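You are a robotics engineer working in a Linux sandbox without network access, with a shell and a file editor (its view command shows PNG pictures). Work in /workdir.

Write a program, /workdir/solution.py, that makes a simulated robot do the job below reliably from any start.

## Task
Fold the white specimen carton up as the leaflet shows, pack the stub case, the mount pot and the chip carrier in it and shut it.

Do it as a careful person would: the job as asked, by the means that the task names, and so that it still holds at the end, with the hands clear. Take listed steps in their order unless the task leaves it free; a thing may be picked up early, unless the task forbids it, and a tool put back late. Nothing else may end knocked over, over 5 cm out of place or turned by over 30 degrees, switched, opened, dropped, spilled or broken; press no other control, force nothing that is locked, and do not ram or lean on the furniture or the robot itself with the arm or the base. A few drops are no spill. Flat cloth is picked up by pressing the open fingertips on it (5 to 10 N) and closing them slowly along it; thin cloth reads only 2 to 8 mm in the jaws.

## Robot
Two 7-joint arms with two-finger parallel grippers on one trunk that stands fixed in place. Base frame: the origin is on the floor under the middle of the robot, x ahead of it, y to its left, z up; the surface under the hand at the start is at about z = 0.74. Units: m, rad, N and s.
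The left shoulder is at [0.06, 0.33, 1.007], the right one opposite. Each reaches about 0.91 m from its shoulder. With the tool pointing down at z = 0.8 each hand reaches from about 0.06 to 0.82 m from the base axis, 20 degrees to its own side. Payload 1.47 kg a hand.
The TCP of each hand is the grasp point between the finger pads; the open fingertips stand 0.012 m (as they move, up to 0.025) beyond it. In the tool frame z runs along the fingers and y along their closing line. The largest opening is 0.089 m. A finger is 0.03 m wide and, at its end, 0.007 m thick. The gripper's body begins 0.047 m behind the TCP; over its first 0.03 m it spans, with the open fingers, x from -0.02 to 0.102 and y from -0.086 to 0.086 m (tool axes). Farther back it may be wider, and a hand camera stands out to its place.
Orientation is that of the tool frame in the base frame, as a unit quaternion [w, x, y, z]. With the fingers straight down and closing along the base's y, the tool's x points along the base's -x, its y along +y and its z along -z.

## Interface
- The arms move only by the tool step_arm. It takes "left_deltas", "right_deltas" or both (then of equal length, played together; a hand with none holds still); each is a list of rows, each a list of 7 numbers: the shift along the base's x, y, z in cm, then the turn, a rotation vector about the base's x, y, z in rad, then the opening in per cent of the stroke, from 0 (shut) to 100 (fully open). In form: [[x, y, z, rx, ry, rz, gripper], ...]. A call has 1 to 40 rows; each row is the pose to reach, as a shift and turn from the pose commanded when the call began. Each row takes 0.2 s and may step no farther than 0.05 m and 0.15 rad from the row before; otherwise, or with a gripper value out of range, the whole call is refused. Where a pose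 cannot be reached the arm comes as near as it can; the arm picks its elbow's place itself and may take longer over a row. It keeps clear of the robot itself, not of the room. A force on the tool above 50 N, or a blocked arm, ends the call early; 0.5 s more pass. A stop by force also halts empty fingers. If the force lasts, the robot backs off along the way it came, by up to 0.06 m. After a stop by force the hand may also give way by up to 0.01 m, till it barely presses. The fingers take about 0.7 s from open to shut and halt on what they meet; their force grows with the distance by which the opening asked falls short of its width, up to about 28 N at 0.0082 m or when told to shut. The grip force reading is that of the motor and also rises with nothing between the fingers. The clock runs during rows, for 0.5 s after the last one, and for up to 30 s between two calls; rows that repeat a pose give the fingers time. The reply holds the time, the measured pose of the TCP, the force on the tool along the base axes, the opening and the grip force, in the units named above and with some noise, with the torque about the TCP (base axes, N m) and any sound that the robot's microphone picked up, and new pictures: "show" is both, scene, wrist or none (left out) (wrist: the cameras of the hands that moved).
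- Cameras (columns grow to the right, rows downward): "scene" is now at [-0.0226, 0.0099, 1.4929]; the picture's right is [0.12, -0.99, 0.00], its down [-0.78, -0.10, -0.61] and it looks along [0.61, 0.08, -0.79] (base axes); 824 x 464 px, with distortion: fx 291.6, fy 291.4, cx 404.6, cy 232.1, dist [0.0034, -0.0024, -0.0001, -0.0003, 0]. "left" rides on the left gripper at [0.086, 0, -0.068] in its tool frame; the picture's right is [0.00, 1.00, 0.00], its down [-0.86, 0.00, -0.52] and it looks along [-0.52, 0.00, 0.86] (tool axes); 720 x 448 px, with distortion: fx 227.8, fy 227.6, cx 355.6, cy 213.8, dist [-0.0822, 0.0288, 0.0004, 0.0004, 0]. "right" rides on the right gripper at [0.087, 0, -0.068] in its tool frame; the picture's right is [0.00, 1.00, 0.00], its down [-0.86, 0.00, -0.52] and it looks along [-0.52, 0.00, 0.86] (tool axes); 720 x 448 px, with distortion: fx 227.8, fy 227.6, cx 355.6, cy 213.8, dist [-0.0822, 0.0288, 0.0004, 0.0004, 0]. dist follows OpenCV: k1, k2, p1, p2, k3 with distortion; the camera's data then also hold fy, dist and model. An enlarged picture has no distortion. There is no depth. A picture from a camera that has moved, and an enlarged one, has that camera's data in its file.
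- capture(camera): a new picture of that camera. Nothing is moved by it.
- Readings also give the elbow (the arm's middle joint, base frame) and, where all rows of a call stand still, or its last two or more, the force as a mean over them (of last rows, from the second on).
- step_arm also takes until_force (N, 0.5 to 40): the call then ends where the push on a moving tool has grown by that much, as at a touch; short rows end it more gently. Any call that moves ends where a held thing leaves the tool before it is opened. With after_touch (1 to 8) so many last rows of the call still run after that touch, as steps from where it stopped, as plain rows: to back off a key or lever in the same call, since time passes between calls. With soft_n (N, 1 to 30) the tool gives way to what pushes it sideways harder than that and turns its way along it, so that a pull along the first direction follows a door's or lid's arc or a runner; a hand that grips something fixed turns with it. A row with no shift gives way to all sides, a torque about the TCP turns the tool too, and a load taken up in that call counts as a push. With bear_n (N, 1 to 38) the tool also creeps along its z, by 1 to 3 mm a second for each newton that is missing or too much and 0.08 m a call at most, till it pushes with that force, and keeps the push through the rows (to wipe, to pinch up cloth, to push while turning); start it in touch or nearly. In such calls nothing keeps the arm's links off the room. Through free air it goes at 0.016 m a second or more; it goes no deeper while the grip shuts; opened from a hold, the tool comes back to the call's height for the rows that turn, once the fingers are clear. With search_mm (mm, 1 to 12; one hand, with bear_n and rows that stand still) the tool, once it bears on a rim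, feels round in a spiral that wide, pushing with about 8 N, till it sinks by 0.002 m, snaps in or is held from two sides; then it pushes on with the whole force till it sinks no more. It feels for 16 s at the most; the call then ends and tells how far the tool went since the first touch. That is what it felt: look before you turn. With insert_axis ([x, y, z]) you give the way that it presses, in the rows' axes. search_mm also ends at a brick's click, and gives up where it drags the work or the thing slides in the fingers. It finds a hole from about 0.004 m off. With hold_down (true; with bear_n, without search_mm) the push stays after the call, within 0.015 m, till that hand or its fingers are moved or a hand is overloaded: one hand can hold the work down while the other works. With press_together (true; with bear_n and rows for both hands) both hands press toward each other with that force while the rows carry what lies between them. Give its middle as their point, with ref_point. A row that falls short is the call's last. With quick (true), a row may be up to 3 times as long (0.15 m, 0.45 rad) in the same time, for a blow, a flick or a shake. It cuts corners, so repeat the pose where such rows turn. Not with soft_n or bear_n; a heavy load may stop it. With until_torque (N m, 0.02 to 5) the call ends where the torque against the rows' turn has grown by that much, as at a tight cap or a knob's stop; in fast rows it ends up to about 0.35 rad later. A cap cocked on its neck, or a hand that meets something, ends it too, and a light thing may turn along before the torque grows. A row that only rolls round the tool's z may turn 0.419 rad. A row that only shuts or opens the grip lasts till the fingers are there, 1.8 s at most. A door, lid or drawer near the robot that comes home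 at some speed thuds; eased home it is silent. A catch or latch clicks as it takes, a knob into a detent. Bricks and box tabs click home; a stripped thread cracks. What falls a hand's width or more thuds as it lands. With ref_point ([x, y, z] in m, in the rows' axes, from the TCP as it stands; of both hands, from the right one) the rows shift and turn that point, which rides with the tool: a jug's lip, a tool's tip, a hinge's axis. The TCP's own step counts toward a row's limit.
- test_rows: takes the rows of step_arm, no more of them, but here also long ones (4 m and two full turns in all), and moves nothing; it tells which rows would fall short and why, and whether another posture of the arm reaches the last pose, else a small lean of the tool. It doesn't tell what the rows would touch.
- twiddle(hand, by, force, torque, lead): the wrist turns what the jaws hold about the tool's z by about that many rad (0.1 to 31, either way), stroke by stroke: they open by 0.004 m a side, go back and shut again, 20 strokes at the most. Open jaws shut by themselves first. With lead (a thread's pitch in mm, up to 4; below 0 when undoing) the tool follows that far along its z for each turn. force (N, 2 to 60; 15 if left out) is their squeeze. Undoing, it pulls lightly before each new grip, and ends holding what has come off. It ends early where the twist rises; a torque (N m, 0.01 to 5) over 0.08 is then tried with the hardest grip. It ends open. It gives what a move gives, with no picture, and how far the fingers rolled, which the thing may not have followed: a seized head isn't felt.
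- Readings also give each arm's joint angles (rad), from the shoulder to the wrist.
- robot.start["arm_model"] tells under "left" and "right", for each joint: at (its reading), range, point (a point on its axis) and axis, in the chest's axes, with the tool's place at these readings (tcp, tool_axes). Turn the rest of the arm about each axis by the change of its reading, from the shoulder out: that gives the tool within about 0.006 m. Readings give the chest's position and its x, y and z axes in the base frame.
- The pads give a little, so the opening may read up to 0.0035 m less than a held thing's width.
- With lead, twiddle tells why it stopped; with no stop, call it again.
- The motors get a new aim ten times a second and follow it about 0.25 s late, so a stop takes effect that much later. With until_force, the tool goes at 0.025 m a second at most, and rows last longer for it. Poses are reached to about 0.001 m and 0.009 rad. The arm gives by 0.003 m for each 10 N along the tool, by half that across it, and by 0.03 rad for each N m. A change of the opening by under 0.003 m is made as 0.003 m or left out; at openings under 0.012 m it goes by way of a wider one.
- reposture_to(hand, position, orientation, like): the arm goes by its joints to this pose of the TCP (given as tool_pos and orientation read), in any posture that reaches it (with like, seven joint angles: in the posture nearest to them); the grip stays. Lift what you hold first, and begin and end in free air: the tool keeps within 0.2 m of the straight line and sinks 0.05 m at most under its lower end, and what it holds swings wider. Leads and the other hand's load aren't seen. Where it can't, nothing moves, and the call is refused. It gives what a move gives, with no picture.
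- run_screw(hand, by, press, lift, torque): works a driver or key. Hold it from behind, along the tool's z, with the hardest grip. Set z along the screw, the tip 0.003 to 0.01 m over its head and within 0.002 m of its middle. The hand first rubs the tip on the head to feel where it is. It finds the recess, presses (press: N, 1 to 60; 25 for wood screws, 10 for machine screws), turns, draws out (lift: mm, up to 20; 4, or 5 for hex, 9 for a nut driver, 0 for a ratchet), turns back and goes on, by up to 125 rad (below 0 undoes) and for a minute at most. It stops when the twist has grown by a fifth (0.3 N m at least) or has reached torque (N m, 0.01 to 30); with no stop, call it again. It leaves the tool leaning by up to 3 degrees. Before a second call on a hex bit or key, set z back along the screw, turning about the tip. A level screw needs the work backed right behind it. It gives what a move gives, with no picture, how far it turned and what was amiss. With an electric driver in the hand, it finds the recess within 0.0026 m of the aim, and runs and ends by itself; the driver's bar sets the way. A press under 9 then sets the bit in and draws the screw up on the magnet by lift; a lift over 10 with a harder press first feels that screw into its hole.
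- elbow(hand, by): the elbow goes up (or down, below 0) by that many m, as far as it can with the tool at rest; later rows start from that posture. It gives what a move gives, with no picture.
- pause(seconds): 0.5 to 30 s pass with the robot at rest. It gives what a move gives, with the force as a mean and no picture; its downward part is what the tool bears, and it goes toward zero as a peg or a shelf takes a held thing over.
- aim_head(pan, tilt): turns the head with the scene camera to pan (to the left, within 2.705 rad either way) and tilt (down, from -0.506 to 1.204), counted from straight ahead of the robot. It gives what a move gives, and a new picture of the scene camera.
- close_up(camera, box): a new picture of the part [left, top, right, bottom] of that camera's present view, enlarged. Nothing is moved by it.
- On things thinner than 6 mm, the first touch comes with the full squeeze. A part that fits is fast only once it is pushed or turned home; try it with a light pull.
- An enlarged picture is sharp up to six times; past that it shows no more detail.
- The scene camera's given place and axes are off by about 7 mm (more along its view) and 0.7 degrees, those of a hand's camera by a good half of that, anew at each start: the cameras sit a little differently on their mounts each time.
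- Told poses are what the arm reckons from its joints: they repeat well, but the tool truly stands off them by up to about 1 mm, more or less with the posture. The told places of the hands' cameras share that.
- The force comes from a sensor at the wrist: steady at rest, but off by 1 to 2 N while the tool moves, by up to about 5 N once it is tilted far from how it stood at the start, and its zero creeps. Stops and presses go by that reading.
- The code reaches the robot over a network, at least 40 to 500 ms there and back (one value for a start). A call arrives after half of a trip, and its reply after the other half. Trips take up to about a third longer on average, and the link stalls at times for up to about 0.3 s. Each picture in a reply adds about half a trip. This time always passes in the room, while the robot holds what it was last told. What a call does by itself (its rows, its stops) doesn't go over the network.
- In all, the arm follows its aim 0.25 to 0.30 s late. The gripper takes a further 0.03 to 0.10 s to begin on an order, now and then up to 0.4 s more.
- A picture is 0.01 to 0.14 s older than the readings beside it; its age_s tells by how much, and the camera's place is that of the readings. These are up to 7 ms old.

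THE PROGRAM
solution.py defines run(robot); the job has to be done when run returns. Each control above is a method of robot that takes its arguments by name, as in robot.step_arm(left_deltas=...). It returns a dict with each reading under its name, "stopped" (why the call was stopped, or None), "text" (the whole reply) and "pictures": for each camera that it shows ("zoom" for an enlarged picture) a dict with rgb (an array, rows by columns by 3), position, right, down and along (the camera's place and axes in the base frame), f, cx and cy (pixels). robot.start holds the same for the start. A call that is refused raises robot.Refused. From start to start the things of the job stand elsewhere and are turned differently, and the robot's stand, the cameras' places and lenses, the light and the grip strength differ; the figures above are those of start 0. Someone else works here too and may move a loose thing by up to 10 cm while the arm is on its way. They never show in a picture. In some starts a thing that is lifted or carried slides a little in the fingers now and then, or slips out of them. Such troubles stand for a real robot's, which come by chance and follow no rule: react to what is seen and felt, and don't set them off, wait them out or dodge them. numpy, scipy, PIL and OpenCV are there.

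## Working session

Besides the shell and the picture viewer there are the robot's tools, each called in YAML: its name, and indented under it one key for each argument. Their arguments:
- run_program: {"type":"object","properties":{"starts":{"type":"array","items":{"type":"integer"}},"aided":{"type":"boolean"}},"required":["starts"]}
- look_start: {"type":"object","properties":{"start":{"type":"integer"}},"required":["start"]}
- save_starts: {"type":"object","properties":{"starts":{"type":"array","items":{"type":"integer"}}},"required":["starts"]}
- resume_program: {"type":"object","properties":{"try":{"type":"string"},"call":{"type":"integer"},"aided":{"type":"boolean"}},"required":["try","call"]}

Start 0 reads:
time: 0.0
left_tool_pos: [0.4132, 0.2083, 1.0812]
left_orientation: [0.0, 0.001, 1.0, 0.0]
left_ft_force: [0.0, 0.0, 0.0]
left_ft_torque: [0.0, 0.0, 0.0]
left_grip_width: 0.0889
left_finger_force: 0.1
left_joint angles: [0.932, -0.41, -0.478, 2.063, -0.187, 1.449, -2.632]
left_elbow: [0.0349, 0.4041, 1.294]
right_tool_pos: [0.4734, -0.1922, 0.9926]
right_orientation: [0.001, 0.0, 1.0, 0.001]
right_ft_force: [0.0, 0.0, 0.0]
right_ft_torque: [0.0, 0.0, 0.0]
right_grip_width: 0.0889
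right_finger_force: 0.1
right_joint angles: [1.861, -0.67, -1.248, 2.066, -0.646, 1.368, -2.299]
right_elbow: [0.1559, -0.4779, 1.247]
chest position: [-0.0002, -0.0001, 1.007]
chest axes: [[1.0, -0.0002, 0.0], [0.0002, 1.0, 0.0], [0.0, 0.0, 1.0]]
head pan, tilt: [0.124, 0.909]
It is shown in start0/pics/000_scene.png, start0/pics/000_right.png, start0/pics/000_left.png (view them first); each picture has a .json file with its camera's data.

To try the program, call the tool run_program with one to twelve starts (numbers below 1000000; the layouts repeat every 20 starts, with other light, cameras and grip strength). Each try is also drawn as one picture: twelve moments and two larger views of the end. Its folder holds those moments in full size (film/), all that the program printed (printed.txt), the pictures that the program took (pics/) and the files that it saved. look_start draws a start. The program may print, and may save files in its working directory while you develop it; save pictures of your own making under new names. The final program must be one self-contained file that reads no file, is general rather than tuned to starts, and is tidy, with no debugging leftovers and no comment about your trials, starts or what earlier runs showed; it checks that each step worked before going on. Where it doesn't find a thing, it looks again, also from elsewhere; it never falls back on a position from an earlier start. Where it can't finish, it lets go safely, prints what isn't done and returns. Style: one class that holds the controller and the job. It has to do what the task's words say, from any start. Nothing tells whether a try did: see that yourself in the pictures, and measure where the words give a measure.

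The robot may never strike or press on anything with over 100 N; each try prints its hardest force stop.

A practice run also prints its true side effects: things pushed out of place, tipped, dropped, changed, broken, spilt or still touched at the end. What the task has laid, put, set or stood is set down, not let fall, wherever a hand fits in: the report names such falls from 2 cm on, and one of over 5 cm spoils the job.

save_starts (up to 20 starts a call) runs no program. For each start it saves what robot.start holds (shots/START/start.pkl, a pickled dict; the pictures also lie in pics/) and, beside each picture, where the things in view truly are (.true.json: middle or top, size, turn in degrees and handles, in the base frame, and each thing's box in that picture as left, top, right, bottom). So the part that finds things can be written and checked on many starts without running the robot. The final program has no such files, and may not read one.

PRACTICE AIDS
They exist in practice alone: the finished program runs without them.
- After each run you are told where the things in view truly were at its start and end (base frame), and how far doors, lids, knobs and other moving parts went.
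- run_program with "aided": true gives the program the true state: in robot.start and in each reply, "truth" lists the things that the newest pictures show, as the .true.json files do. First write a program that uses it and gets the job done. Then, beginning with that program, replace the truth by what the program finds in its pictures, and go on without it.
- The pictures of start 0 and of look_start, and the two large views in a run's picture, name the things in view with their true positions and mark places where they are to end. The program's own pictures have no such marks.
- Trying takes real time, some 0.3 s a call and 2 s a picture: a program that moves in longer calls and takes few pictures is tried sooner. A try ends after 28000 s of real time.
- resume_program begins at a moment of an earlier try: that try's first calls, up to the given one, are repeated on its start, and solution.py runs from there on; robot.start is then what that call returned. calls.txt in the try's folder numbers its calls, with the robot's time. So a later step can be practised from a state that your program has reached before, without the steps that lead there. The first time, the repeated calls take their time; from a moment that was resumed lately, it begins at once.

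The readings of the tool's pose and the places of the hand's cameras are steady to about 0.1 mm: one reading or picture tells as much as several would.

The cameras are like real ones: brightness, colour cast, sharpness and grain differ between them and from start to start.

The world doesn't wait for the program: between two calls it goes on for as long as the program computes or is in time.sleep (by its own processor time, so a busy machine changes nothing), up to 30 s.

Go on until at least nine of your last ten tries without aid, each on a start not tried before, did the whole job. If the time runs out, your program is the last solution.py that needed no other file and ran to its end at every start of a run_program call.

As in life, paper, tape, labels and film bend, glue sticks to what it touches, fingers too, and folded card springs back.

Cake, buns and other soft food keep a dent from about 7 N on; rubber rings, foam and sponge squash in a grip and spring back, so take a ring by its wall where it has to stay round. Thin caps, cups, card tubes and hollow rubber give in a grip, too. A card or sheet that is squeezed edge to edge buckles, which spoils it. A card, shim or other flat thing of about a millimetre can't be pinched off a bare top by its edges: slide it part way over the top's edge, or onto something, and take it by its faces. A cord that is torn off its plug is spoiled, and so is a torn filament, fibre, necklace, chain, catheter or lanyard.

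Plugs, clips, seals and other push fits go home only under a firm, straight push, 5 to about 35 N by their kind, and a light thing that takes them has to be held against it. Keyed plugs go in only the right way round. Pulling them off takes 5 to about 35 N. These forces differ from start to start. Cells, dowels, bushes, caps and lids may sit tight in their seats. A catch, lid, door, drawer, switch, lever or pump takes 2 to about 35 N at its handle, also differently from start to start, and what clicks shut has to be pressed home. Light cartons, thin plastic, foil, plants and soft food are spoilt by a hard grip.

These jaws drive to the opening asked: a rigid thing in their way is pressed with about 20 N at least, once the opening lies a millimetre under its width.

```bash
cd /workdir; ls -laR . | head -50; cat start0/pics/*.json; nproc; free -g; python3 -c "import cv2, scipy, numpy; print(cv2.__version__, scipy.__version__, numpy.__version__)"
```

```text
.:
total 16
drwxr-xr-x  4 agent agent 4096 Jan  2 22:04 .
drwxr-xr-x 22 root  root  4096 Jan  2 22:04 ..
drwxr-xr-x  2 agent agent 4096 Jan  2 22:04 pics
drwxr-xr-x  3 agent agent 4096 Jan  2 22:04 start0

./pics:
total 8
drwxr-xr-x 2 agent agent 4096 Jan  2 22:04 .
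drwxr-xr-x 4 agent agent 4096 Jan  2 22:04 ..

./start0:
total 12
drwxr-xr-x 3 agent agent 4096 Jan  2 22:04 .
drwxr-xr-x 4 agent agent 4096 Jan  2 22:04 ..
drwxr-xr-x 2 agent agent 4096 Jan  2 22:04 pics

./start0/pics:
total 1376
drwxr-xr-x 2 agent agent   4096 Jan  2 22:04 .
drwxr-xr-x 3 agent agent   4096 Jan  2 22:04 ..
-rw-r--r-- 1 agent agent    271 Jan  1  1970 000_left.json
-rw-r--r-- 1 agent agent 423833 Jan  1  1970 000_left.png
-rw-r--r-- 1 agent agent    275 Jan  1  1970 000_right.json
-rw-r--r-- 1 agent agent 389935 Jan  1  1970 000_right.png
-rw-r--r-- 1 agent agent    277 Jan  1  1970 000_scene.json
-rw-r--r-- 1 agent agent 566278 Jan  1  1970 000_scene.png
{"position": [0.3264, 0.2076, 1.1487], "right": [0.0011, 1.0, 0.0009], "down": [0.8566, -0.0015, 0.516], "along": [0.516, 0.0002, -0.8566], "f": 227.8, "cx": 355.6, "cy": 213.8, "fy": 227.6, "dist": [-0.0822, 0.0288, 0.0004, 0.0004, 0], "model": "radial", "age_s": 0.036}{"position": [0.3868, -0.1926, 1.0604], "right": [-0.0004, 1.0, 0.0015], "down": [0.8556, -0.0005, 0.5177], "along": [0.5177, 0.0015, -0.8556], "f": 227.8, "cx": 355.6, "cy": 213.8, "fy": 227.6, "dist": [-0.0822, 0.0288, 0.0004, 0.0004, 0], "model": "radial", "age_s": 0.039}{"position": [-0.0226, 0.0099, 1.4929], "right": [0.123, -0.9924, 0.0], "down": [-0.7836, -0.0971, -0.6136], "along": [0.609, 0.0755, -0.7896], "f": 291.6, "cx": 404.6, "cy": 232.1, "fy": 291.4, "dist": [0.0034, -0.0024, -0.0001, -0.0003, 0], "model": "radial", "age_s": 0.034}2
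               total        used        free      shared  buff/cache   available
Mem:               3           0           3           0           0           3
Swap:              0           0           0
4.12.0 1.16.1 2.3.5
```

View /workdir/start0/pics/000_scene.png

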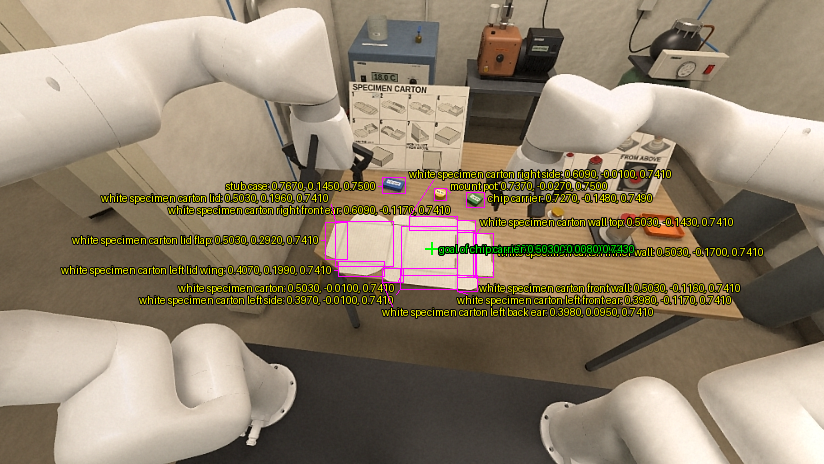

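View /workdir/start0/pics/000_right.png

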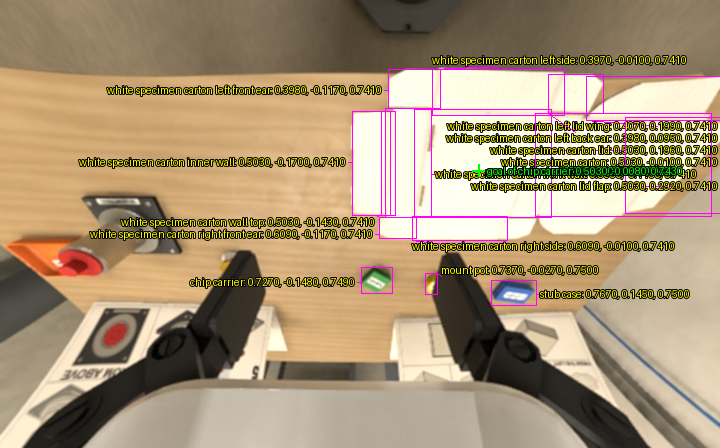

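View /workdir/start0/pics/000_left.png

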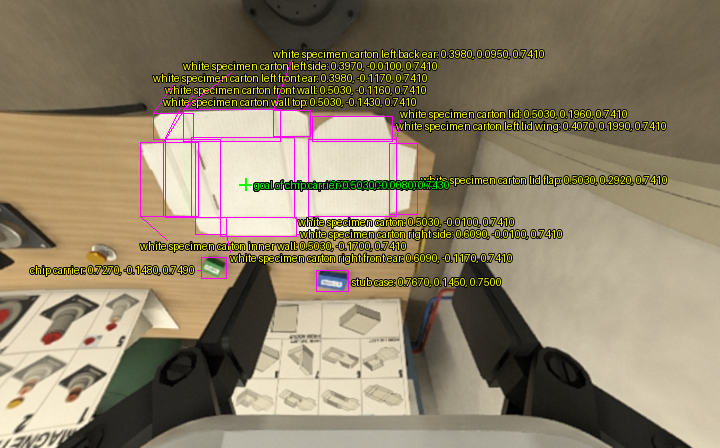

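save_starts:
  starts: [0,1,2,3,4,5,6,7,8,9,10,11,12,13,14,15,16,17,18,19]

```text
shots/0: start.pkl, pics/000_scene.true.json, pics/000_right.true.json, pics/000_left.true.json
shots/1: start.pkl, pics/000_scene.true.json, pics/000_right.true.json, pics/000_left.true.json
shots/2: start.pkl, pics/000_scene.true.json, pics/000_right.true.json, pics/000_left.true.json
shots/3: start.pkl, pics/000_scene.true.json, pics/000_right.true.json, pics/000_left.true.json
shots/4: start.pkl, pics/000_scene.true.json, pics/000_right.true.json, pics/000_left.true.json
shots/5: start.pkl, pics/000_scene.true.json, pics/000_right.true.json, pics/000_left.true.json
shots/6: start.pkl, pics/000_scene.true.json, pics/000_right.true.json, pics/000_left.true.json
shots/7: start.pkl, pics/000_scene.true.json, pics/000_right.true.json, pics/000_left.true.json
shots/8: start.pkl, pics/000_scene.true.json, pics/000_right.true.json, pics/000_left.true.json
shots/9: start.pkl, pics/000_scene.true.json, pics/000_right.true.json, pics/000_left.true.json
shots/10: start.pkl, pics/000_scene.true.json, pics/000_right.true.json, pics/000_left.true.json
shots/11: start.pkl, pics/000_scene.true.json, pics/000_right.true.json, pics/000_left.true.json
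shots/12: start.pkl, pics/000_scene.true.json, pics/000_right.true.json, pics/000_left.true.json
shots/13: start.pkl, pics/000_scene.true.json, pics/000_right.true.json, pics/000_left.true.json
shots/14: start.pkl, pics/000_scene.true.json, pics/000_right.true.json, pics/000_left.true.json
shots/15: start.pkl, pics/000_scene.true.json, pics/000_right.true.json, pics/000_left.true.json
shots/16: start.pkl, pics/000_scene.true.json, pics/000_right.true.json, pics/000_left.true.json
shots/17: start.pkl, pics/000_scene.true.json, pics/000_right.true.json, pics/000_left.true.json
shots/18: start.pkl, pics/000_scene.true.json, pics/000_right.true.json, pics/000_left.true.json
shots/19: start.pkl, pics/000_scene.true.json, pics/000_right.true.json, pics/000_left.true.json
```

```bash
cd /workdir; cat > solution.py <<'EOF'
import numpy as np
def run(robot):
    print(robot.start.keys())
    print(robot.start.get('text'))
    print(robot.start['arm_model'])
    print(robot.start.get('truth'))
    r=robot.close_up(camera='scene', box=[340,75,480,175])
    r=robot.close_up(camera='scene', box=[320,170,510,300])
    r=robot.close_up(camera='left', box=[230,290,430,420])
    print(r['text'])
    print([m for m in dir(robot) if not m.startswith('_')])
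EOF
```

```text
(no output)
```

run_program:
  starts: [0]
  aided: true

```text
start 0: the program ran to its end; ended at 2 s after 3 calls; force stops 0; side effects: none; picture: runs/002_start0/film.png
truly, at the start (base frame, m): white specimen carton middle [0.503, -0.01, 0.741], turned 0.0 degrees; stub case middle [0.767, 0.145, 0.75], turned -102.0 degrees; white specimen carton inside top [0.503, -0.008, 0.743], turned 0.0 degrees; mount pot middle [0.737, -0.027, 0.75], turned -111.0 degrees; chip carrier middle [0.727, -0.148, 0.749], turned 54.0 degrees; white specimen carton inner wall middle [0.503, -0.17, 0.741], turned to 0.0 degrees (shut 90.0, open 0.0); white specimen carton wall top middle [0.503, -0.143, 0.741], turned to 0.0 degrees (shut 90.0, open 0.0); white specimen carton front wall middle [0.503, -0.116, 0.741], turned to -0.0 degrees (shut 90.0, open 0.0); white specimen carton left front ear middle [0.398, -0.117, 0.741], turned to -0.0 degrees (shut 90.0, open 0.0); white specimen carton right front ear middle [0.609, -0.117, 0.741], turned to -0.0 degrees (shut 90.0, open 0.0); white specimen carton left side middle [0.397, -0.01, 0.741], turned to -0.0 degrees (shut 90.0, open 0.0); white specimen carton right side middle [0.609, -0.01, 0.741], turned to -0.0 degrees (shut 90.0, open 0.0); white specimen carton left lid wing middle [0.407, 0.199, 0.741], turned to 0.0 degrees (shut 90.0, open 0.0); white specimen carton lid middle [0.503, 0.196, 0.741], turned to 0.0 degrees (shut 90.0, open 0.0); white specimen carton left back ear middle [0.398, 0.095, 0.741], turned to 0.0 degrees (shut 90.0, open 0.0); white specimen carton lid flap middle [0.503, 0.292, 0.741], turned to -0.0 degrees (shut 90.0, open 0.0)
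truly, at the end (base frame, m): white specimen carton middle [0.503, -0.01, 0.741], turned 0.0 degrees; stub case middle [0.767, 0.145, 0.75], turned -102.0 degrees; white specimen carton inside top [0.503, -0.008, 0.743], turned 0.0 degrees; mount pot middle [0.737, -0.027, 0.75], turned -111.0 degrees; chip carrier middle [0.727, -0.148, 0.749], turned 54.0 degrees; white specimen carton inner wall middle [0.503, -0.17, 0.741], turned to 0.0 degrees (shut 90.0, open 0.0); white specimen carton wall top middle [0.503, -0.143, 0.741], turned to 0.0 degrees (shut 90.0, open 0.0); white specimen carton front wall middle [0.503, -0.116, 0.741], turned to -0.0 degrees (shut 90.0, open 0.0); white specimen carton left front ear middle [0.398, -0.117, 0.741], turned to -0.0 degrees (shut 90.0, open 0.0); white specimen carton right front ear middle [0.609, -0.117, 0.741], turned to -0.0 degrees (shut 90.0, open 0.0); white specimen carton left side middle [0.397, -0.01, 0.741], turned to -0.0 degrees (shut 90.0, open 0.0); white specimen carton right side middle [0.609, -0.01, 0.741], turned to -0.0 degrees (shut 90.0, open 0.0); white specimen carton left lid wing middle [0.407, 0.199, 0.741], turned to 0.0 degrees (shut 90.0, open 0.0); white specimen carton lid middle [0.503, 0.196, 0.741], turned to 0.0 degrees (shut 90.0, open 0.0); white specimen carton left back ear middle [0.398, 0.095, 0.741], turned to 0.0 degrees (shut 90.0, open 0.0); white specimen carton lid flap middle [0.503, 0.292, 0.741], turned to -0.0 degrees (shut 90.0, open 0.0)
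truly, parts that move: white specimen carton inner wall turns from 90 (shut) to 0 (open) degrees: 0 at the start, 0 to 0 on the way, 0 at the end; white specimen carton wall top turns from 90 (shut) to 0 (open) degrees: 0 at the start, 0 to 0 on the way, 0 at the end; white specimen carton front wall turns from 90 (shut) to 0 (open) degrees: -0 at the start, -0 to -0 on the way, -0 at the end; white specimen carton left front ear turns from 90 (shut) to 0 (open) degrees: -0 at the start, -0 to -0 on the way, -0 at the end; white specimen carton right front ear turns from 90 (shut) to 0 (open) degrees: -0 at the start, -0 to -0 on the way, -0 at the end; white specimen carton left side turns from 90 (shut) to 0 (open) degrees: -0 at the start, -0 to -0 on the way, -0 at the end; white specimen carton right side turns from 90 (shut) to 0 (open) degrees: -0 at the start, -0 to -0 on the way, -0 at the end; white specimen carton left lid wing turns from 90 (shut) to 0 (open) degrees: 0 at the start, 0 to 0 on the way, 0 at the end
ize': [0.044, 0.044, 0.018], 'yaw': 54.0, 'tilt': 0, 'foot_top_z': [0.74, 0.758]}, {'name': 'white specimen carton inner wall', 'centre': [0.503, -0.17, 0.741], 'handles': [[0.503, -0.186, 0.741]], 'moves': 'turns', 'axis': [-1.0, 0.0, 0.0], 'pivot': [0.503, -0.146, 0.741], 'now': 0.0, 'shut_open': [90.0, 0.0]}, {'name': 'white specimen carton wall top', 'centre': [0.503, -0.143, 0.741], 'moves': 'turns', 'axis': [-1.0, 0.0, 0.0], 'pivot': [0.503, -0.14, 0.741], 'now': 0.0, 'shut_open': [90.0, 0.0]}, {'name': 'white specimen carton front wall', 'centre': [0.503, -0.116, 0.741], 'moves': 'turns', 'axis': [-1.0, 0.0, 0.0], 'pivot': [0.503, -0.092, 0.741], 'now': -0.0, 'shut_open': [90.0, 0.0]}, {'name': 'white specimen carton left front ear', 'centre':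 [0.398, -0.117, 0.741], 'handles': [[0.407, -0.14, 0.741]], 'moves': 'turns', 'axis': [-1.0, 0.0, 0.0], 'pivot': [0.397, -0.088, 0.741], 'now': -0.0, 'shut_open': [90.0, 0.0]}, {'name': 'white specimen carton right front ear', 'centre': [0.609, -0.117, 0.741], 'handles': [[0.604, -0.14, 0.741]], 'moves': 'turns', 'axis': [-1.0, 0.0, 0.0], 'pivot': [0.609, -0.088, 0.741], 'now': -0.0, 'shut_open': [90.0, 0.0]}, {'name': 'white specimen carton left side', 'centre': [0.397, -0.01, 0.741], 'moves': 'turns', 'axis': [0.0, 1.0, 0.0], 'pivot': [0.422, -0.01, 0.741], 'now': -0.0, 'shut_open': [90.0, 0.0]}, {'name': 'white specimen carton right side', 'centre': [0.609, -0.01, 0.741], 'moves': 'turns', 'axis': [0.0, -1.0, 0.0], 'pivot': [0.585, -0.01, 0.741], 'now': -0.0, 'shut_open': [90.0, 0.0]}, {'name': 'white specimen carton left lid wing', 'centre': [0.407, 0.199, 0.741], 'handles': [[0.394, 0.21, 0.741]], 'moves': 'turns', 'axis': [0.0, 1.0, 0.0], 'pivot': [0.426, 0.196, 0.741], 'now': 0.0, 'shut_open': [90.0, 0.0]}, {'name': 'white specimen carton lid', 'centre': [0.503, 0.196, 0.741], 'moves': 'turns', 'axis': [1.0, 0.0, 0.0], 'pivot': [0.503, 0.12, 0.741], 'now': 0.0, 'shut_open': [90.0, 0.0]}, {'name': 'white specimen carton left back ear', 'centre': [0.398, 0.095, 0.741], 'handles': [[0.407, 0.116, 0.741]], 'moves': 'turns', 'axis': [1.0, 0.0, 0.0], 'pivot': [0.397, 0.068, 0.741], 'now': 0.0, 'shut_open': [90.0, 0.0]}, {'name': 'white specimen carton lid flap', 'centre': [0.503, 0.292, 0.741], 'handles': [[0.503, 0.305, 0.741]], 'moves': 'turns', 'axis': [1.0, 0.0, 0.0], 'pivot': [0.503, 0.273, 0.741], 'now': -0.0, 'shut_open': [90.0, 0.0]}]
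3.17 times; it has an f, cx and cy of its own
['Refused', 'start']
```

```bash
cd /workdir; ls -R runs | head -50; cat runs/002_start0/printed.txt | head -c 6000; echo; cat shots/0/pics/000_scene.true.json | head -c 9000
```

```text
runs:
002_start0

runs/002_start0:
calls.txt
film
film.png
pics
printed.txt
solution.py

runs/002_start0/film:
00_0s.png
01_0s.png
02_0s.png
03_0s.png
04_0s.png
05_0s.png
06_2s.png
07_2s.png
08_2s.png
09_2s.png
10_2s.png
11_2s.png

runs/002_start0/pics:
000_left.json
000_left.png
000_right.json
000_right.png
000_scene.json
000_scene.png
001_zoom.json
001_zoom.png
002_zoom.json
002_zoom.png
003_zoom.json
003_zoom.png
dict_keys(['stopped', 'text', 'time', 'left_tool_pos', 'left_orientation', 'left_ft_force', 'left_ft_torque', 'left_grip_width', 'left_finger_force', 'left_joint angles', 'left_elbow', 'right_tool_pos', 'right_orientation', 'right_ft_force', 'right_ft_torque', 'right_grip_width', 'right_finger_force', 'right_joint angles', 'right_elbow', 'chest position', 'chest axes', 'head pan, tilt', 'truth', 'pictures', 'arm_model'])
time: 0.0
left_tool_pos: [0.4132, 0.2083, 1.0812]
left_orientation: [0.0, 0.001, 1.0, 0.0]
left_ft_force: [0.0, 0.0, 0.0]
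left_ft_torque: [0.0, 0.0, 0.0]
left_grip_width: 0.0889
left_finger_force: 0.1
left_joint angles: [0.932, -0.41, -0.478, 2.063, -0.187, 1.449, -2.632]
left_elbow: [0.0349, 0.4041, 1.294]
right_tool_pos: [0.4734, -0.1922, 0.9926]
right_orientation: [0.001, 0.0, 1.0, 0.001]
right_ft_force: [0.0, 0.0, 0.0]
right_ft_torque: [0.0, 0.0, 0.0]
right_grip_width: 0.0889
right_finger_force: 0.1
right_joint angles: [1.861, -0.67, -1.248, 2.066, -0.646, 1.368, -2.299]
right_elbow: [0.1559, -0.4779, 1.247]
chest position: [-0.0002, -0.0001, 1.007]
chest axes: [[1.0, -0.0002, 0.0], [0.0002, 1.0, 0.0], [0.0, 0.0, 1.0]]
head pan, tilt: [0.124, 0.909]
{'left': {'at': [0.93253, -0.41015, -0.47857, 2.06333, -0.1864, 1.44915, -2.63143], 'range': [[-3.05433, 3.05433], [-2.02458, 2.05949], [-3.05433, 3.05433], [-0.05236, 3.15905], [-3.05433, 3.05433], [-1.65806, 3.10669], [-3.05433, 3.05433]], 'point': [[0.06, 0.33, 0.0], [0.06, 0.33, 0.0], [-0.0096, 0.4238, 0.2687], [0.0353, 0.4039, 0.2873], [0.3469, 0.2456, 0.3212], [0.3469, 0.2456, 0.3212], [0.4131, 0.2084, 0.2241]], 'axis': [[0.0, 0.0, -1.0], [0.8031, 0.5958, 0.0], [0.2376, -0.3202, -0.9171], [0.4612, 0.8681, -0.1837], [-0.8656, 0.4856, 0.1218], [0.4893, 0.8721, 0.0002], [0.0003, -0.0004, 1.0]], 'slides': [False, False, False, False, False, False, False], 'tcp': [0.4131, 0.2085, 0.0743], 'tool_axes': [[-1.0, 0.0011, 0.0003], [0.0011, 1.0, 0.0004], [-0.0003, 0.0004, -1.0]]}, 'right': {'at': [1.86104, -0.6709, -1.24826, 2.06664, -0.6463, 1.36799, -2.29912], 'range': [[-3.05433, 3.05433], [-2.02458, 2.05949], [-3.05433, 3.05433], [-0.05236, 3.15905], [-3.05433, 3.05433], [-1.65806, 3.10669], [-3.05433, 3.05433]], 'point': [[0.06, -0.33, 0.0], [0.06, -0.33, 0.0], [0.1121, -0.5045, 0.2295], [0.1561, -0.4778, 0.2399], [0.4225, -0.2491, 0.2322],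 [0.4225, -0.2491, 0.2322], [0.4733, -0.1923, 0.1354]], 'axis': [[0.0, 0.0, 1.0], [-0.9582, -0.2861, 0.0], [0.1779, -0.5956, 0.7833], [-0.5163, 0.6212, 0.5896], [0.6522, 0.7313, -0.1994], [-0.7464, 0.6655, -0.0007], [0.0019, 0.0011, -1.0]], 'slides': [False, False, False, False, False, False, False], 'tcp': [0.4735, -0.1921, -0.0144], 'tool_axes': [[-1.0, -0.0002, -0.0019], [-0.0002, 1.0, 0.0011], [0.0019, 0.0011, -1.0]]}}
[{'name': 'white specimen carton', 'centre': [0.503, -0.01, 0.741], 'size': [0.163, 0.163, 0.003], 'yaw': 0.0, 'tilt': 0, 'foot_top_z': [0.74, 0.743]}, {'name': 'stub case', 'centre': [0.767, 0.145, 0.75], 'size': [0.072, 0.044, 0.02], 'yaw': -102.0, 'tilt': 0, 'foot_top_z': [0.74, 0.76]}, {'name': 'white specimen carton inside', 'top': [0.503, -0.008, 0.743], 'size': [0.136, 0.126], 'yaw': 0.0}, {'name': 'mount pot', 'centre': [0.737, -0.027, 0.75], 'size': [0.042, 0.042, 0.021], 'yaw': -111.0, 'tilt': 0, 'foot_top_z': [0.74, 0.761]}, {'name': 'chip carrier', 'centre': [0.727, -0.148, 0.749], 'size': [0.044, 0.044, 0.018], 'yaw': 54.0, 'tilt': 0, 'foot_top_z': [0.74, 0.758]}, {'name': 'white specimen carton inner wall', 'centre': [0.503, -0.17, 0.741], 'handles': [[0.503, -0.186, 0.741]], 'moves': 'turns', 'axis': [-1.0, 0.0, 0.0], 'pivot': [0.503, -0.146, 0.741], 'now': 0.0, 'shut_open': [90.0, 0.0]}, {'name': 'white specimen carton wall top', 'centre': [0.503, -0.143, 0.741], 'moves': 'turns', 'axis': [-1.0, 0.0, 0.0], 'pivot': [0.503, -0.14, 0.741], 'now': 0.0, 'shut_open': [90.0, 0.0]}, {'name': 'white specimen carton front wall', 'centre': [0.503, -0.116, 0.741], 'moves': 'turns', 'axis': [-1.0, 0.0, 0.0], 'pivot': [0.503, -0.092, 0.741], 'now': -0.0, 'shut_open': [90.0, 0.0]}, {'name': 'white specimen carton left front ear', 'centre': [0.398, -0.117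, 0.741], 'handles': [[0.407, -0.14, 0.741]], 'moves': 'turns', 'axis': [-1.0, 0.0, 0.0], 'pivot': [0.397, -0.088, 0.741], 'now': -0.0, 'shut_open': [90.0, 0.0]}, {'name': 'white specimen carton right front ear', 'centre': [0.609, -0.117, 0.741], 'handles': [[0.604, -0.14, 0.741]], 'moves': 'turns', 'axis': [-1.0, 0.0, 0.0], 'pivot': [0.609, -0.088, 0.741], 'now': -0.0, 'shut_open': [90.0, 0.0]}, {'name': 'white specimen carton left side', 'centre': [0.397, -0.01, 0.741], 'moves': 'turns', 'axis': [0.0, 1.0, 0.0], 'pivot': [0.422, -0.01, 0.741], 'now': -0.0, 'shut_open': [90.0, 0.0]}, {'name': 'white specimen carton right side', 'centre': [0.609, -0.01, 0.741], 'moves': 'turns', 'axis': [0.0, -1.0, 0.0], 'pivot': [0.585, -0.01, 0.741], 'now': -0.0, 'shut_open': [90.0, 0.0]}, {'name': 'white specimen carton left lid wing', 'centre': [0.407, 0.199, 0.741], 'handles': [[0.394, 0.21, 0.741]], 'moves': 'turns', 'axis': [0.0, 1.0, 0.0], 'pivot': [0.426, 0.196, 0.741], 'now': 0.0, 'shut_open': [90.0, 0.0]}, {'name': 'white specimen carton lid', 'centre': [0.503, 0.196, 0.741], 'moves': 'turns', 'axis': [1.0, 0.0, 0.0], 'pivot': [0.503, 0.12, 0.741], 'now': 0.0, 'shut_open': [90.0, 0.0]}, {'name': 'white specimen carton left back ear', 'centre': [0.398, 0.095, 0.741], 'handles': [[0.407, 0.116, 0.741]], 'moves': 'turns', 'axis': [1.0, 0.0, 0.0], 'pivot': [0.397, 0.068, 0.741], 'now': 0.0, 'shut_open': [90.0, 0.0]}, {'name': 'white specimen carton lid flap', 'centre': [0.503, 0.292, 0.741], 'handles': [[0.503, 0.305, 0.741]], 'moves': 'turns', 'axis': [1.0, 0.0, 0.0], 'pivot': [0.503, 0.273, 0.741], 'now': -0.0, 'shut_open': [90.0, 0.0]}]
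3.17 times; it has an f, cx and cy of its own
['Refused', 'start']

{"time_s": 0.0, "things": [{"name": "white specimen carton", "centre": [0.503, -0.01, 0.741], "size": [0.163, 0.163, 0.003], "yaw": 0.0, "tilt": 0, "foot_top_z": [0.74, 0.743], "box": [401, 226, 457, 275]}, {"name": "stub case", "centre": [0.767, 0.145, 0.75], "size": [0.072, 0.044, 0.02], "yaw": -102.0, "tilt": 0, "foot_top_z": [0.74, 0.76], "box": [382, 177, 405, 193]}, {"name": "white specimen carton inside", "top": [0.503, -0.008, 0.743], "size": [0.136, 0.126], "yaw": 0.0}, {"name": "mount pot", "centre": [0.737, -0.027, 0.75], "size": [0.042, 0.042, 0.021], "yaw": -111.0, "tilt": 0, "foot_top_z": [0.74, 0.761], "box": [434, 188, 446, 200]}, {"name": "chip carrier", "centre": [0.727, -0.148, 0.749], "size": [0.044, 0.044, 0.018], "yaw": 54.0, "tilt": 0, "foot_top_z": [0.74, 0.758], "box": [466, 192, 484, 207]}, {"name": "white specimen carton inner wall", "centre": [0.503, -0.17, 0.741], "handles": [[0.503, -0.186, 0.741]], "moves": "turns", "axis": [-1.0, 0.0, 0.0], "pivot": [0.503, -0.146, 0.741], "now": 0.0, "shut_open": [90.0, 0.0], "box": [475, 233, 493, 277]}, {"name": "white specimen carton wall top", "centre": [0.503, -0.143, 0.741], "moves": "turns", "axis": [-1.0, 0.0, 0.0], "pivot": [0.503, -0.14, 0.741], "now": 0.0, "shut_open": [90.0, 0.0], "box": [473, 233, 476, 276]}, {"name": "white specimen carton front wall", "centre": [0.503, -0.116, 0.741], "moves": "turns", "axis": [-1.0, 0.0, 0.0], "pivot": [0.503, -0.092, 0.741], "now": -0.0, "shut_open": [90.0, 0.0], "box": [457, 230, 475, 277]}, {"name": "white specimen carton left front ear", "centre": [0.398, -0.117, 0.741], "handles": [[0.407, -0.14, 0.741]], "moves": "turns", "axis": [-1.0, 0.0, 0.0], "pivot": [0.397, -0.088, 0.741], "now":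 -0.0, "shut_open": [90.0, 0.0], "box": [457, 275, 477, 291]}, {"name": "white specimen carton right front ear", "centre": [0.609, -0.117, 0.741], "handles": [[0.604, -0.14, 0.741]], "moves": "turns", "axis": [-1.0, 0.0, 0.0], "pivot": [0.609, -0.088, 0.741], "now": -0.0, "shut_open": [90.0, 0.0], "box": [457, 220, 475, 232]}, {"name": "white specimen carton left side", "centre": [0.397, -0.01, 0.741], "moves": "turns", "axis": [0.0, 1.0, 0.0], "pivot": [0.422, -0.01, 0.741], "now": -0.0, "shut_open": [90.0, 0.0], "box": [400, 268, 457, 289]}, {"name": "white specimen carton right side", "centre": [0.609, -0.01, 0.741], "moves": "turns", "axis": [0.0, -1.0, 0.0], "pivot": [0.585, -0.01, 0.741], "now": -0.0, "shut_open": [90.0, 0.0], "box": [409, 216, 457, 230]}, {"name": "white specimen carton left lid wing", "centre": [0.407, 0.199, 0.741], "handles": [[0.394, 0.21, 0.741]], "moves": "turns", "axis": [0.0, 1.0, 0.0], "pivot": [0.426, 0.196, 0.741], "now": 0.0, "shut_open": [90.0, 0.0], "box": [338, 261, 384, 276]}, {"name": "white specimen carton lid", "centre": [0.503, 0.196, 0.741], "moves": "turns", "axis": [1.0, 0.0, 0.0], "pivot": [0.503, 0.12, 0.741], "now": 0.0, "shut_open": [90.0, 0.0], "box": [335, 221, 393, 266]}, {"name": "white specimen carton left back ear", "centre": [0.398, 0.095, 0.741], "handles": [[0.407, 0.116, 0.741]], "moves": "turns", "axis": [1.0, 0.0, 0.0], "pivot": [0.397, 0.068, 0.741], "now": 0.0, "shut_open": [90.0, 0.0], "box": [382, 268, 403, 282]}, {"name": "white specimen carton lid flap", "centre": [0.503, 0.292, 0.741], "handles": [[0.503, 0.305, 0.741]], "moves": "turns", "axis": [1.0, 0.0, 0.0], "pivot": [0.503, 0.273, 0.741], "now": -0.0, "shut_open": [90.0, 0.0], "box": [325, 222, 347, 259]}]}
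```

View /workdir/runs/002_start0/pics/001_zoom.png

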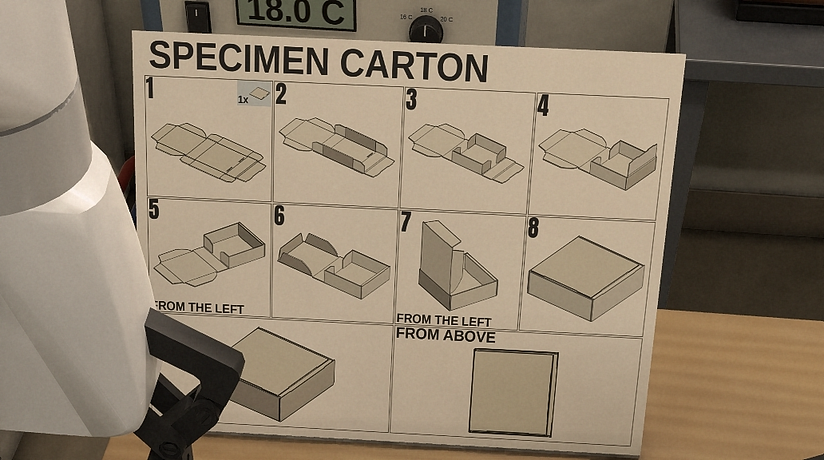

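View /workdir/runs/002_start0/pics/002_zoom.png

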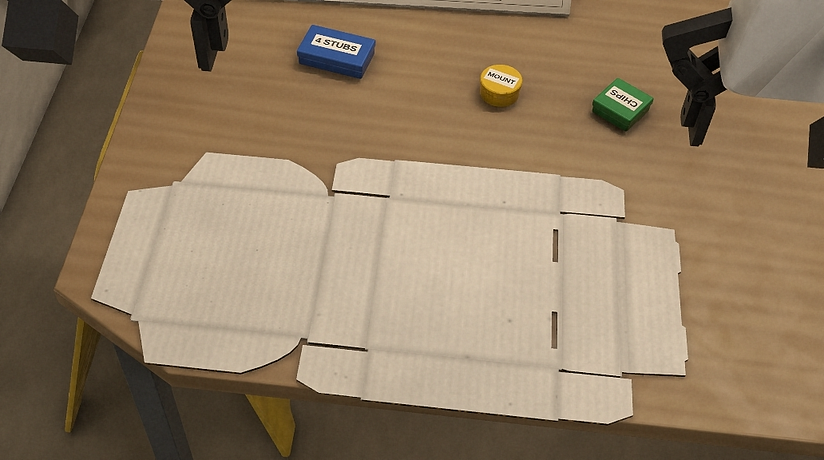

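View /workdir/runs/002_start0/film.png

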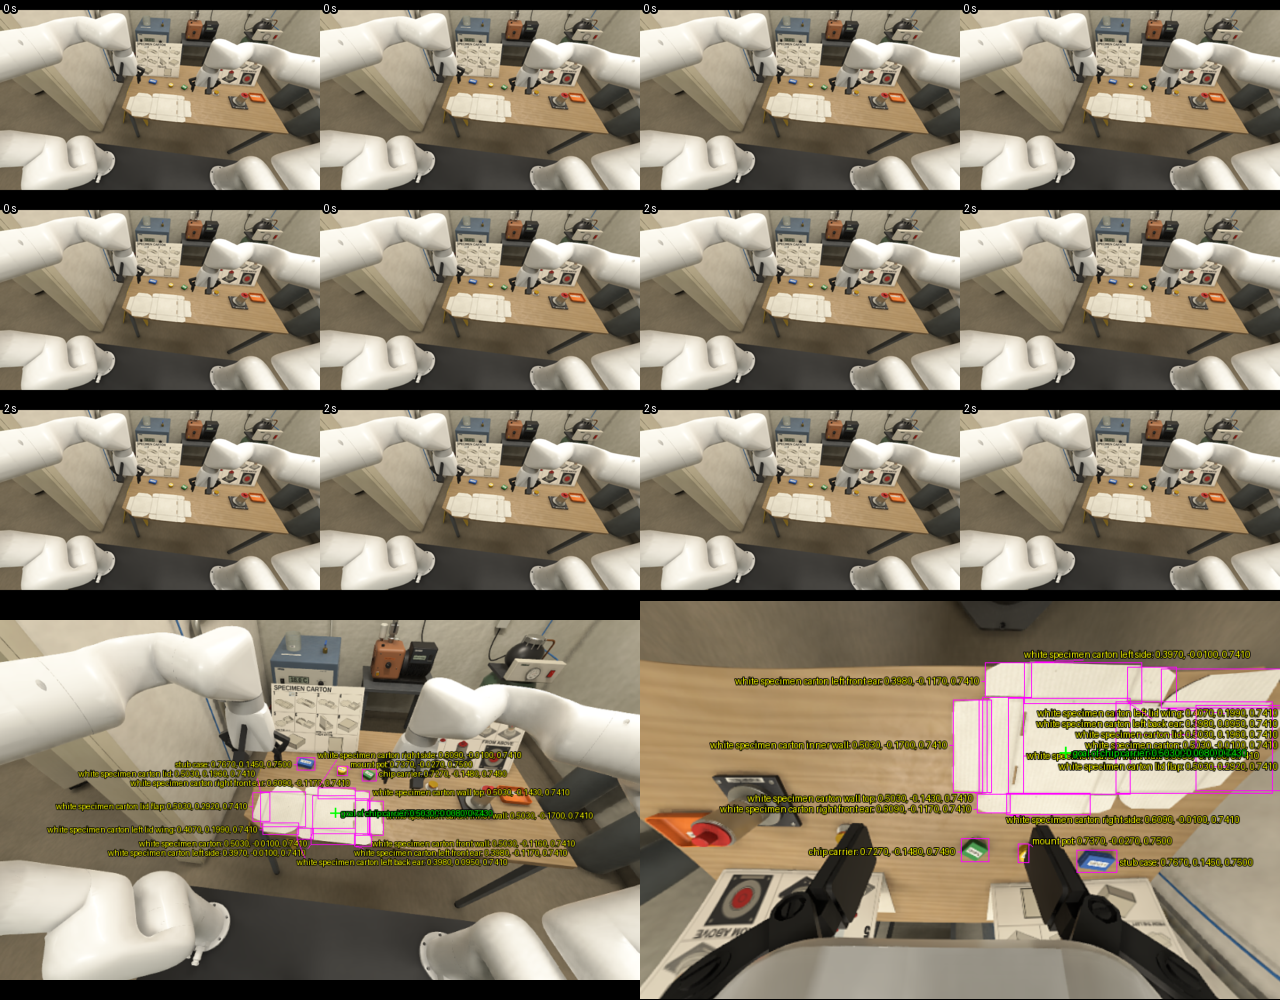

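```bash
cd /workdir; cat > /tmp/a.py <<'EOF'
import json,pickle,glob
import numpy as np
from PIL import Image
for s in range(20):
    T={}
    for f in glob.glob(f'shots/{s}/pics/*.true.json'):
        for t in json.load(open(f))['things']: T[t['name']]=t
    st=pickle.load(open(f'shots/{s}/start.pkl','rb'))
    c=T['white specimen carton']
    print(s,c['centre'],c['size'],c['yaw'],'L',st['left_tool_pos'],'R',st['right_tool_pos'],st['head pan, tilt'], st['chest position'])
    for n,t in T.items():
        if 'carton' not in n: print('     ',n,t.get('centre'),t.get('size'),t.get('yaw'))
ims=[Image.open(f'shots/{s}/pics/000_scene.png') for s in range(20)]
for k in range(2):
    W=Image.new('RGB',(3*620,4*330))
    for i,im in enumerate(ims[k*10:k*10+10]):
        W.paste(im.crop((200,60,630,330)).resize((620,330)),((i%3)*620,(i//3)*330))
    W.save(f'/tmp/m{k}.png')
EOF
python3 /tmp/a.py
cat > solution.py <<'EOF'
import numpy as np
def run(robot):
    for b in ([360,88,412,122],[404,90,460,124],[360,114,412,148],[404,116,460,150],[365,140,460,175]):
        r=robot.close_up(camera='scene', box=b)
EOF
```

```text
0 [0.503, -0.01, 0.741] [0.163, 0.163, 0.003] 0.0 L [0.4132, 0.2083, 1.0812] R [0.4734, -0.1922, 0.9926] [0.124, 0.909] [-0.0002, -0.0001, 1.007]
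      stub case [0.767, 0.145, 0.75] [0.072, 0.044, 0.02] -102.0
      mount pot [0.737, -0.027, 0.75] [0.042, 0.042, 0.021] -111.0
      chip carrier [0.727, -0.148, 0.749] [0.044, 0.044, 0.018] 54.0
1 [0.428, 0.057, 0.741] [0.163, 0.163, 0.003] -11.0 L [0.4721, 0.2382, 1.0016] R [0.4332, -0.1627, 1.0001] [0.171, 0.976] [-0.0003, -0.0001, 1.0071]
      stub case [0.67, 0.15, 0.75] [0.072, 0.044, 0.02] 135.0
      mount pot [0.644, -0.021, 0.75] [0.042, 0.042, 0.021] 17.0
      chip carrier [0.652, -0.13, 0.749] [0.044, 0.044, 0.018] 96.0
2 [0.467, 0.082, 0.741] [0.163, 0.163, 0.003] 20.0 L [0.4368, 0.2455, 1.0122] R [0.4464, -0.1181, 1.0082] [0.089, 0.937] [-0.0001, 0.0, 1.007]
      stub case [0.624, 0.261, 0.75] [0.072, 0.044, 0.02] -125.0
      mount pot [0.663, 0.103, 0.75] [0.042, 0.042, 0.021] -49.0
      chip carrier [0.632, -0.129, 0.749] [0.044, 0.044, 0.018] 92.0
3 [0.518, -0.119, 0.741] [0.163, 0.163, 0.003] 33.0 L [0.4319, 0.1646, 1.0106] R [0.4115, -0.2122, 1.0581] [-0.059, 0.888] [-0.0001, 0.0002, 1.0071]
      stub case [0.626, 0.115, 0.75] [0.072, 0.044, 0.02] 6.0
      mount pot [0.694, 0.001, 0.75] [0.042, 0.042, 0.021] -157.0
      chip carrier [0.739, -0.104, 0.749] [0.044, 0.044, 0.018] 53.0
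4 [0.44, -0.132, 0.741] [0.163, 0.163, 0.003] 3.0 L [0.3736, 0.1161, 1.0659] R [0.4092, -0.216, 1.0289] [-0.152, 0.953] [0.0, 0.0001, 1.007]
      stub case [0.576, 0.205, 0.75] [0.072, 0.044, 0.02] -9.0
      mount pot [0.594, -0.085, 0.75] [0.042, 0.042, 0.021] -149.0
      chip carrier [0.62, -0.192, 0.749] [0.044, 0.044, 0.018] -99.0
5 [0.477, 0.003, 0.741] [0.163, 0.163, 0.003] 23.0 L [0.4047, 0.2246, 1.0527] R [0.4454, -0.1243, 1.0362] [0.157, 0.949] [-0.0002, -0.0001, 1.007]
      stub case [0.622, 0.169, 0.75] [0.072, 0.044, 0.02] -2.0
      mount pot [0.627, 0.277, 0.75] [0.042, 0.042, 0.021] -160.0
      chip carrier [0.654, 0.079, 0.749] [0.044, 0.044, 0.018] -142.0
6 [0.506, -0.143, 0.741] [0.163, 0.163, 0.003] 16.0 L [0.4414, 0.1396, 1.0049] R [0.4322, -0.2894, 1.0214] [0.056, 0.944] [-0.0002, 0.0001, 1.0071]
      stub case [0.695, 0.133, 0.75] [0.072, 0.044, 0.02] -135.0
      mount pot [0.691, -0.038, 0.75] [0.042, 0.042, 0.021] -23.0
      chip carrier [0.721, -0.132, 0.749] [0.044, 0.044, 0.018] -128.0
7 [0.402, 0.092, 0.741] [0.163, 0.163, 0.003] 27.0 L [0.4305, 0.2634, 1.0007] R [0.4532, -0.0964, 1.0489] [0.019, 0.981] [-0.0, -0.0, 1.0069]
      stub case [0.588, 0.152, 0.75] [0.072, 0.044, 0.02] 101.0
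      mount pot [0.655, 0.048, 0.75] [0.042, 0.042, 0.021] -128.0
      chip carrier [0.574, -0.116, 0.749] [0.044, 0.044, 0.018] 92.0
8 [0.347, -0.154, 0.741] [0.163, 0.163, 0.003] -17.0 L [0.4383, 0.146, 0.9922] R [0.4729, -0.2486, 1.0123] [-0.445, 0.869] [-0.0002, 0.0001, 1.007]
      stub case [0.548, 0.106, 0.75] [0.072, 0.044, 0.02] -149.0
      mount pot [0.547, 0.003, 0.75] [0.042, 0.042, 0.021] 154.0
      chip carrier [0.539, -0.159, 0.749] [0.044, 0.044, 0.018] 90.0
9 [0.355, -0.035, 0.741] [0.163, 0.163, 0.003] -12.0 L [0.4131, 0.2087, 1.077] R [0.438, -0.1511, 1.0651] [0.176, 1.04] [0.0002, -0.0001, 1.0071]
      stub case [0.541, 0.024, 0.75] [0.072, 0.044, 0.02] -11.0
      mount pot [0.546, 0.259, 0.75] [0.042, 0.042, 0.021] -21.0
      chip carrier [0.567, 0.138, 0.749] [0.044, 0.044, 0.018] 62.0
10 [0.463, 0.0, 0.741] [0.163, 0.163, 0.003] 25.0 L [0.4213, 0.1917, 1.0268] R [0.585, -0.2674, 0.9959] [-0.08, 0.923] [0.0001, 0.0001, 1.007]
      stub case [0.66, -0.088, 0.75] [0.072, 0.044, 0.02] -97.0
      mount pot [0.738, 0.072, 0.75] [0.042, 0.042, 0.021] 153.0
      chip carrier [0.745, -0.081, 0.749] [0.044, 0.044, 0.018] -150.0
      new target [0.64, -0.37, 0.759] [0.038, 0.038, 0.014] -90.0
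11 [0.368, 0.107, 0.741] [0.163, 0.163, 0.003] 13.0 L [0.4029, 0.2277, 1.0636] R [0.4528, -0.0959, 1.0151] [0.15, 1.0] [-0.0001, 0.0001, 1.0071]
      stub case [0.587, 0.155, 0.75] [0.072, 0.044, 0.02] 26.0
      mount pot [0.601, 0.013, 0.75] [0.042, 0.042, 0.021] 68.0
      chip carrier [0.54, -0.122, 0.749] [0.044, 0.044, 0.018] -73.0
12 [0.556, -0.089, 0.741] [0.163, 0.163, 0.003] 9.0 L [0.4243, 0.185, 1.0202] R [0.4117, -0.2109, 1.0814] [0.087, 0.916] [-0.0, -0.0001, 1.0069]
      stub case [0.758, 0.096, 0.75] [0.072, 0.044, 0.02] -9.0
      mount pot [0.733, -0.07, 0.75] [0.042, 0.042, 0.021] -20.0
      chip carrier [0.752, 0.028, 0.749] [0.044, 0.044, 0.018] 171.0
13 [0.603, -0.215, 0.741] [0.163, 0.163, 0.003] 25.0 L [0.4335, 0.1615, 1.0549] R [0.4317, -0.2535, 1.0814] [0.026, 0.878] [0.0001, -0.0001, 1.0071]
      stub case [0.748, -0.017, 0.75] [0.072, 0.044, 0.02] -81.0
      mount pot [0.61, 0.181, 0.75] [0.042, 0.042, 0.021] 155.0
      chip carrier [0.67, 0.084, 0.749] [0.044, 0.044, 0.018] 23.0
14 [0.551, 0.079, 0.741] [0.163, 0.163, 0.003] 15.0 L [0.4253, 0.1825, 1.0492] R [0.4815, -0.1191, 1.0237] [-0.124, 0.937] [-0.0, -0.0001, 1.0069]
      stub case [0.76, 0.095, 0.75] [0.072, 0.044, 0.02] 41.0
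      mount pot [0.724, 0.186, 0.75] [0.042, 0.042, 0.021] 68.0
      chip carrier [0.682, -0.188, 0.749] [0.044, 0.044, 0.018] 178.0
15 [0.375, 0.007, 0.741] [0.163, 0.163, 0.003] 15.0 L [0.4066, 0.2214, 1.0815] R [0.4481, -0.1164, 1.0013] [0.246, 1.038] [0.0001, 0.0002, 1.007]
      stub case [0.536, 0.253, 0.75] [0.072, 0.044, 0.02] 140.0
      mount pot [0.597, 0.146, 0.75] [0.042, 0.042, 0.021] 46.0
      chip carrier [0.599, -0.081, 0.749] [0.044, 0.044, 0.018] -163.0
      new target [0.54, -0.32, 0.759] [0.038, 0.038, 0.014] -90.0
16 [0.379, -0.017, 0.741] [0.163, 0.163, 0.003] -3.0 L [0.4294, 0.1748, 1.0169] R [0.4369, -0.1535, 1.0539] [0.471, 0.881] [-0.0, 0.0001, 1.007]
      stub case [0.562, 0.034, 0.75] [0.072, 0.044, 0.02] 101.0
      mount pot [0.564, 0.224, 0.75] [0.042, 0.042, 0.021] 45.0
      chip carrier [0.548, -0.122, 0.749] [0.044, 0.044, 0.018] -89.0
17 [0.55, -0.048, 0.741] [0.163, 0.163, 0.003] 7.0 L [0.4389, 0.1466, 0.9926] R [0.4389, -0.1474, 1.0016] [0.134, 0.902] [-0.0, 0.0002, 1.0071]
      stub case [0.736, 0.12, 0.75] [0.072, 0.044, 0.02] -154.0
      mount pot [0.735, 0.031, 0.75] [0.042, 0.042, 0.021] -167.0
      chip carrier [0.762, -0.096, 0.749] [0.044, 0.044, 0.018] 130.0
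18 [0.382, -0.023, 0.741] [0.163, 0.163, 0.003] 9.0 L [0.4469, 0.1202, 1.0605] R [0.4242, -0.185, 1.0144] [-0.101, 0.997] [-0.0001, -0.0, 1.007]
      stub case [0.615, 0.123, 0.75] [0.072, 0.044, 0.02] 120.0
      mount pot [0.516, -0.23, 0.75] [0.042, 0.042, 0.021] 88.0
      chip carrier [0.614, -0.146, 0.749] [0.044, 0.044, 0.018] -75.0
19 [0.368, 0.039, 0.741] [0.163, 0.163, 0.003] 3.0 L [0.4233, 0.3256, 1.005] R [0.4509, -0.1032, 1.0235] [0.117, 1.004] [0.0, 0.0001, 1.0071]
      stub case [0.532, 0.246, 0.75] [0.072, 0.044, 0.02] -94.0
      mount pot [0.558, 0.163, 0.75] [0.042, 0.042, 0.021] 173.0
      chip carrier [0.574, 0.09, 0.749] [0.044, 0.044, 0.018] -87.0
```

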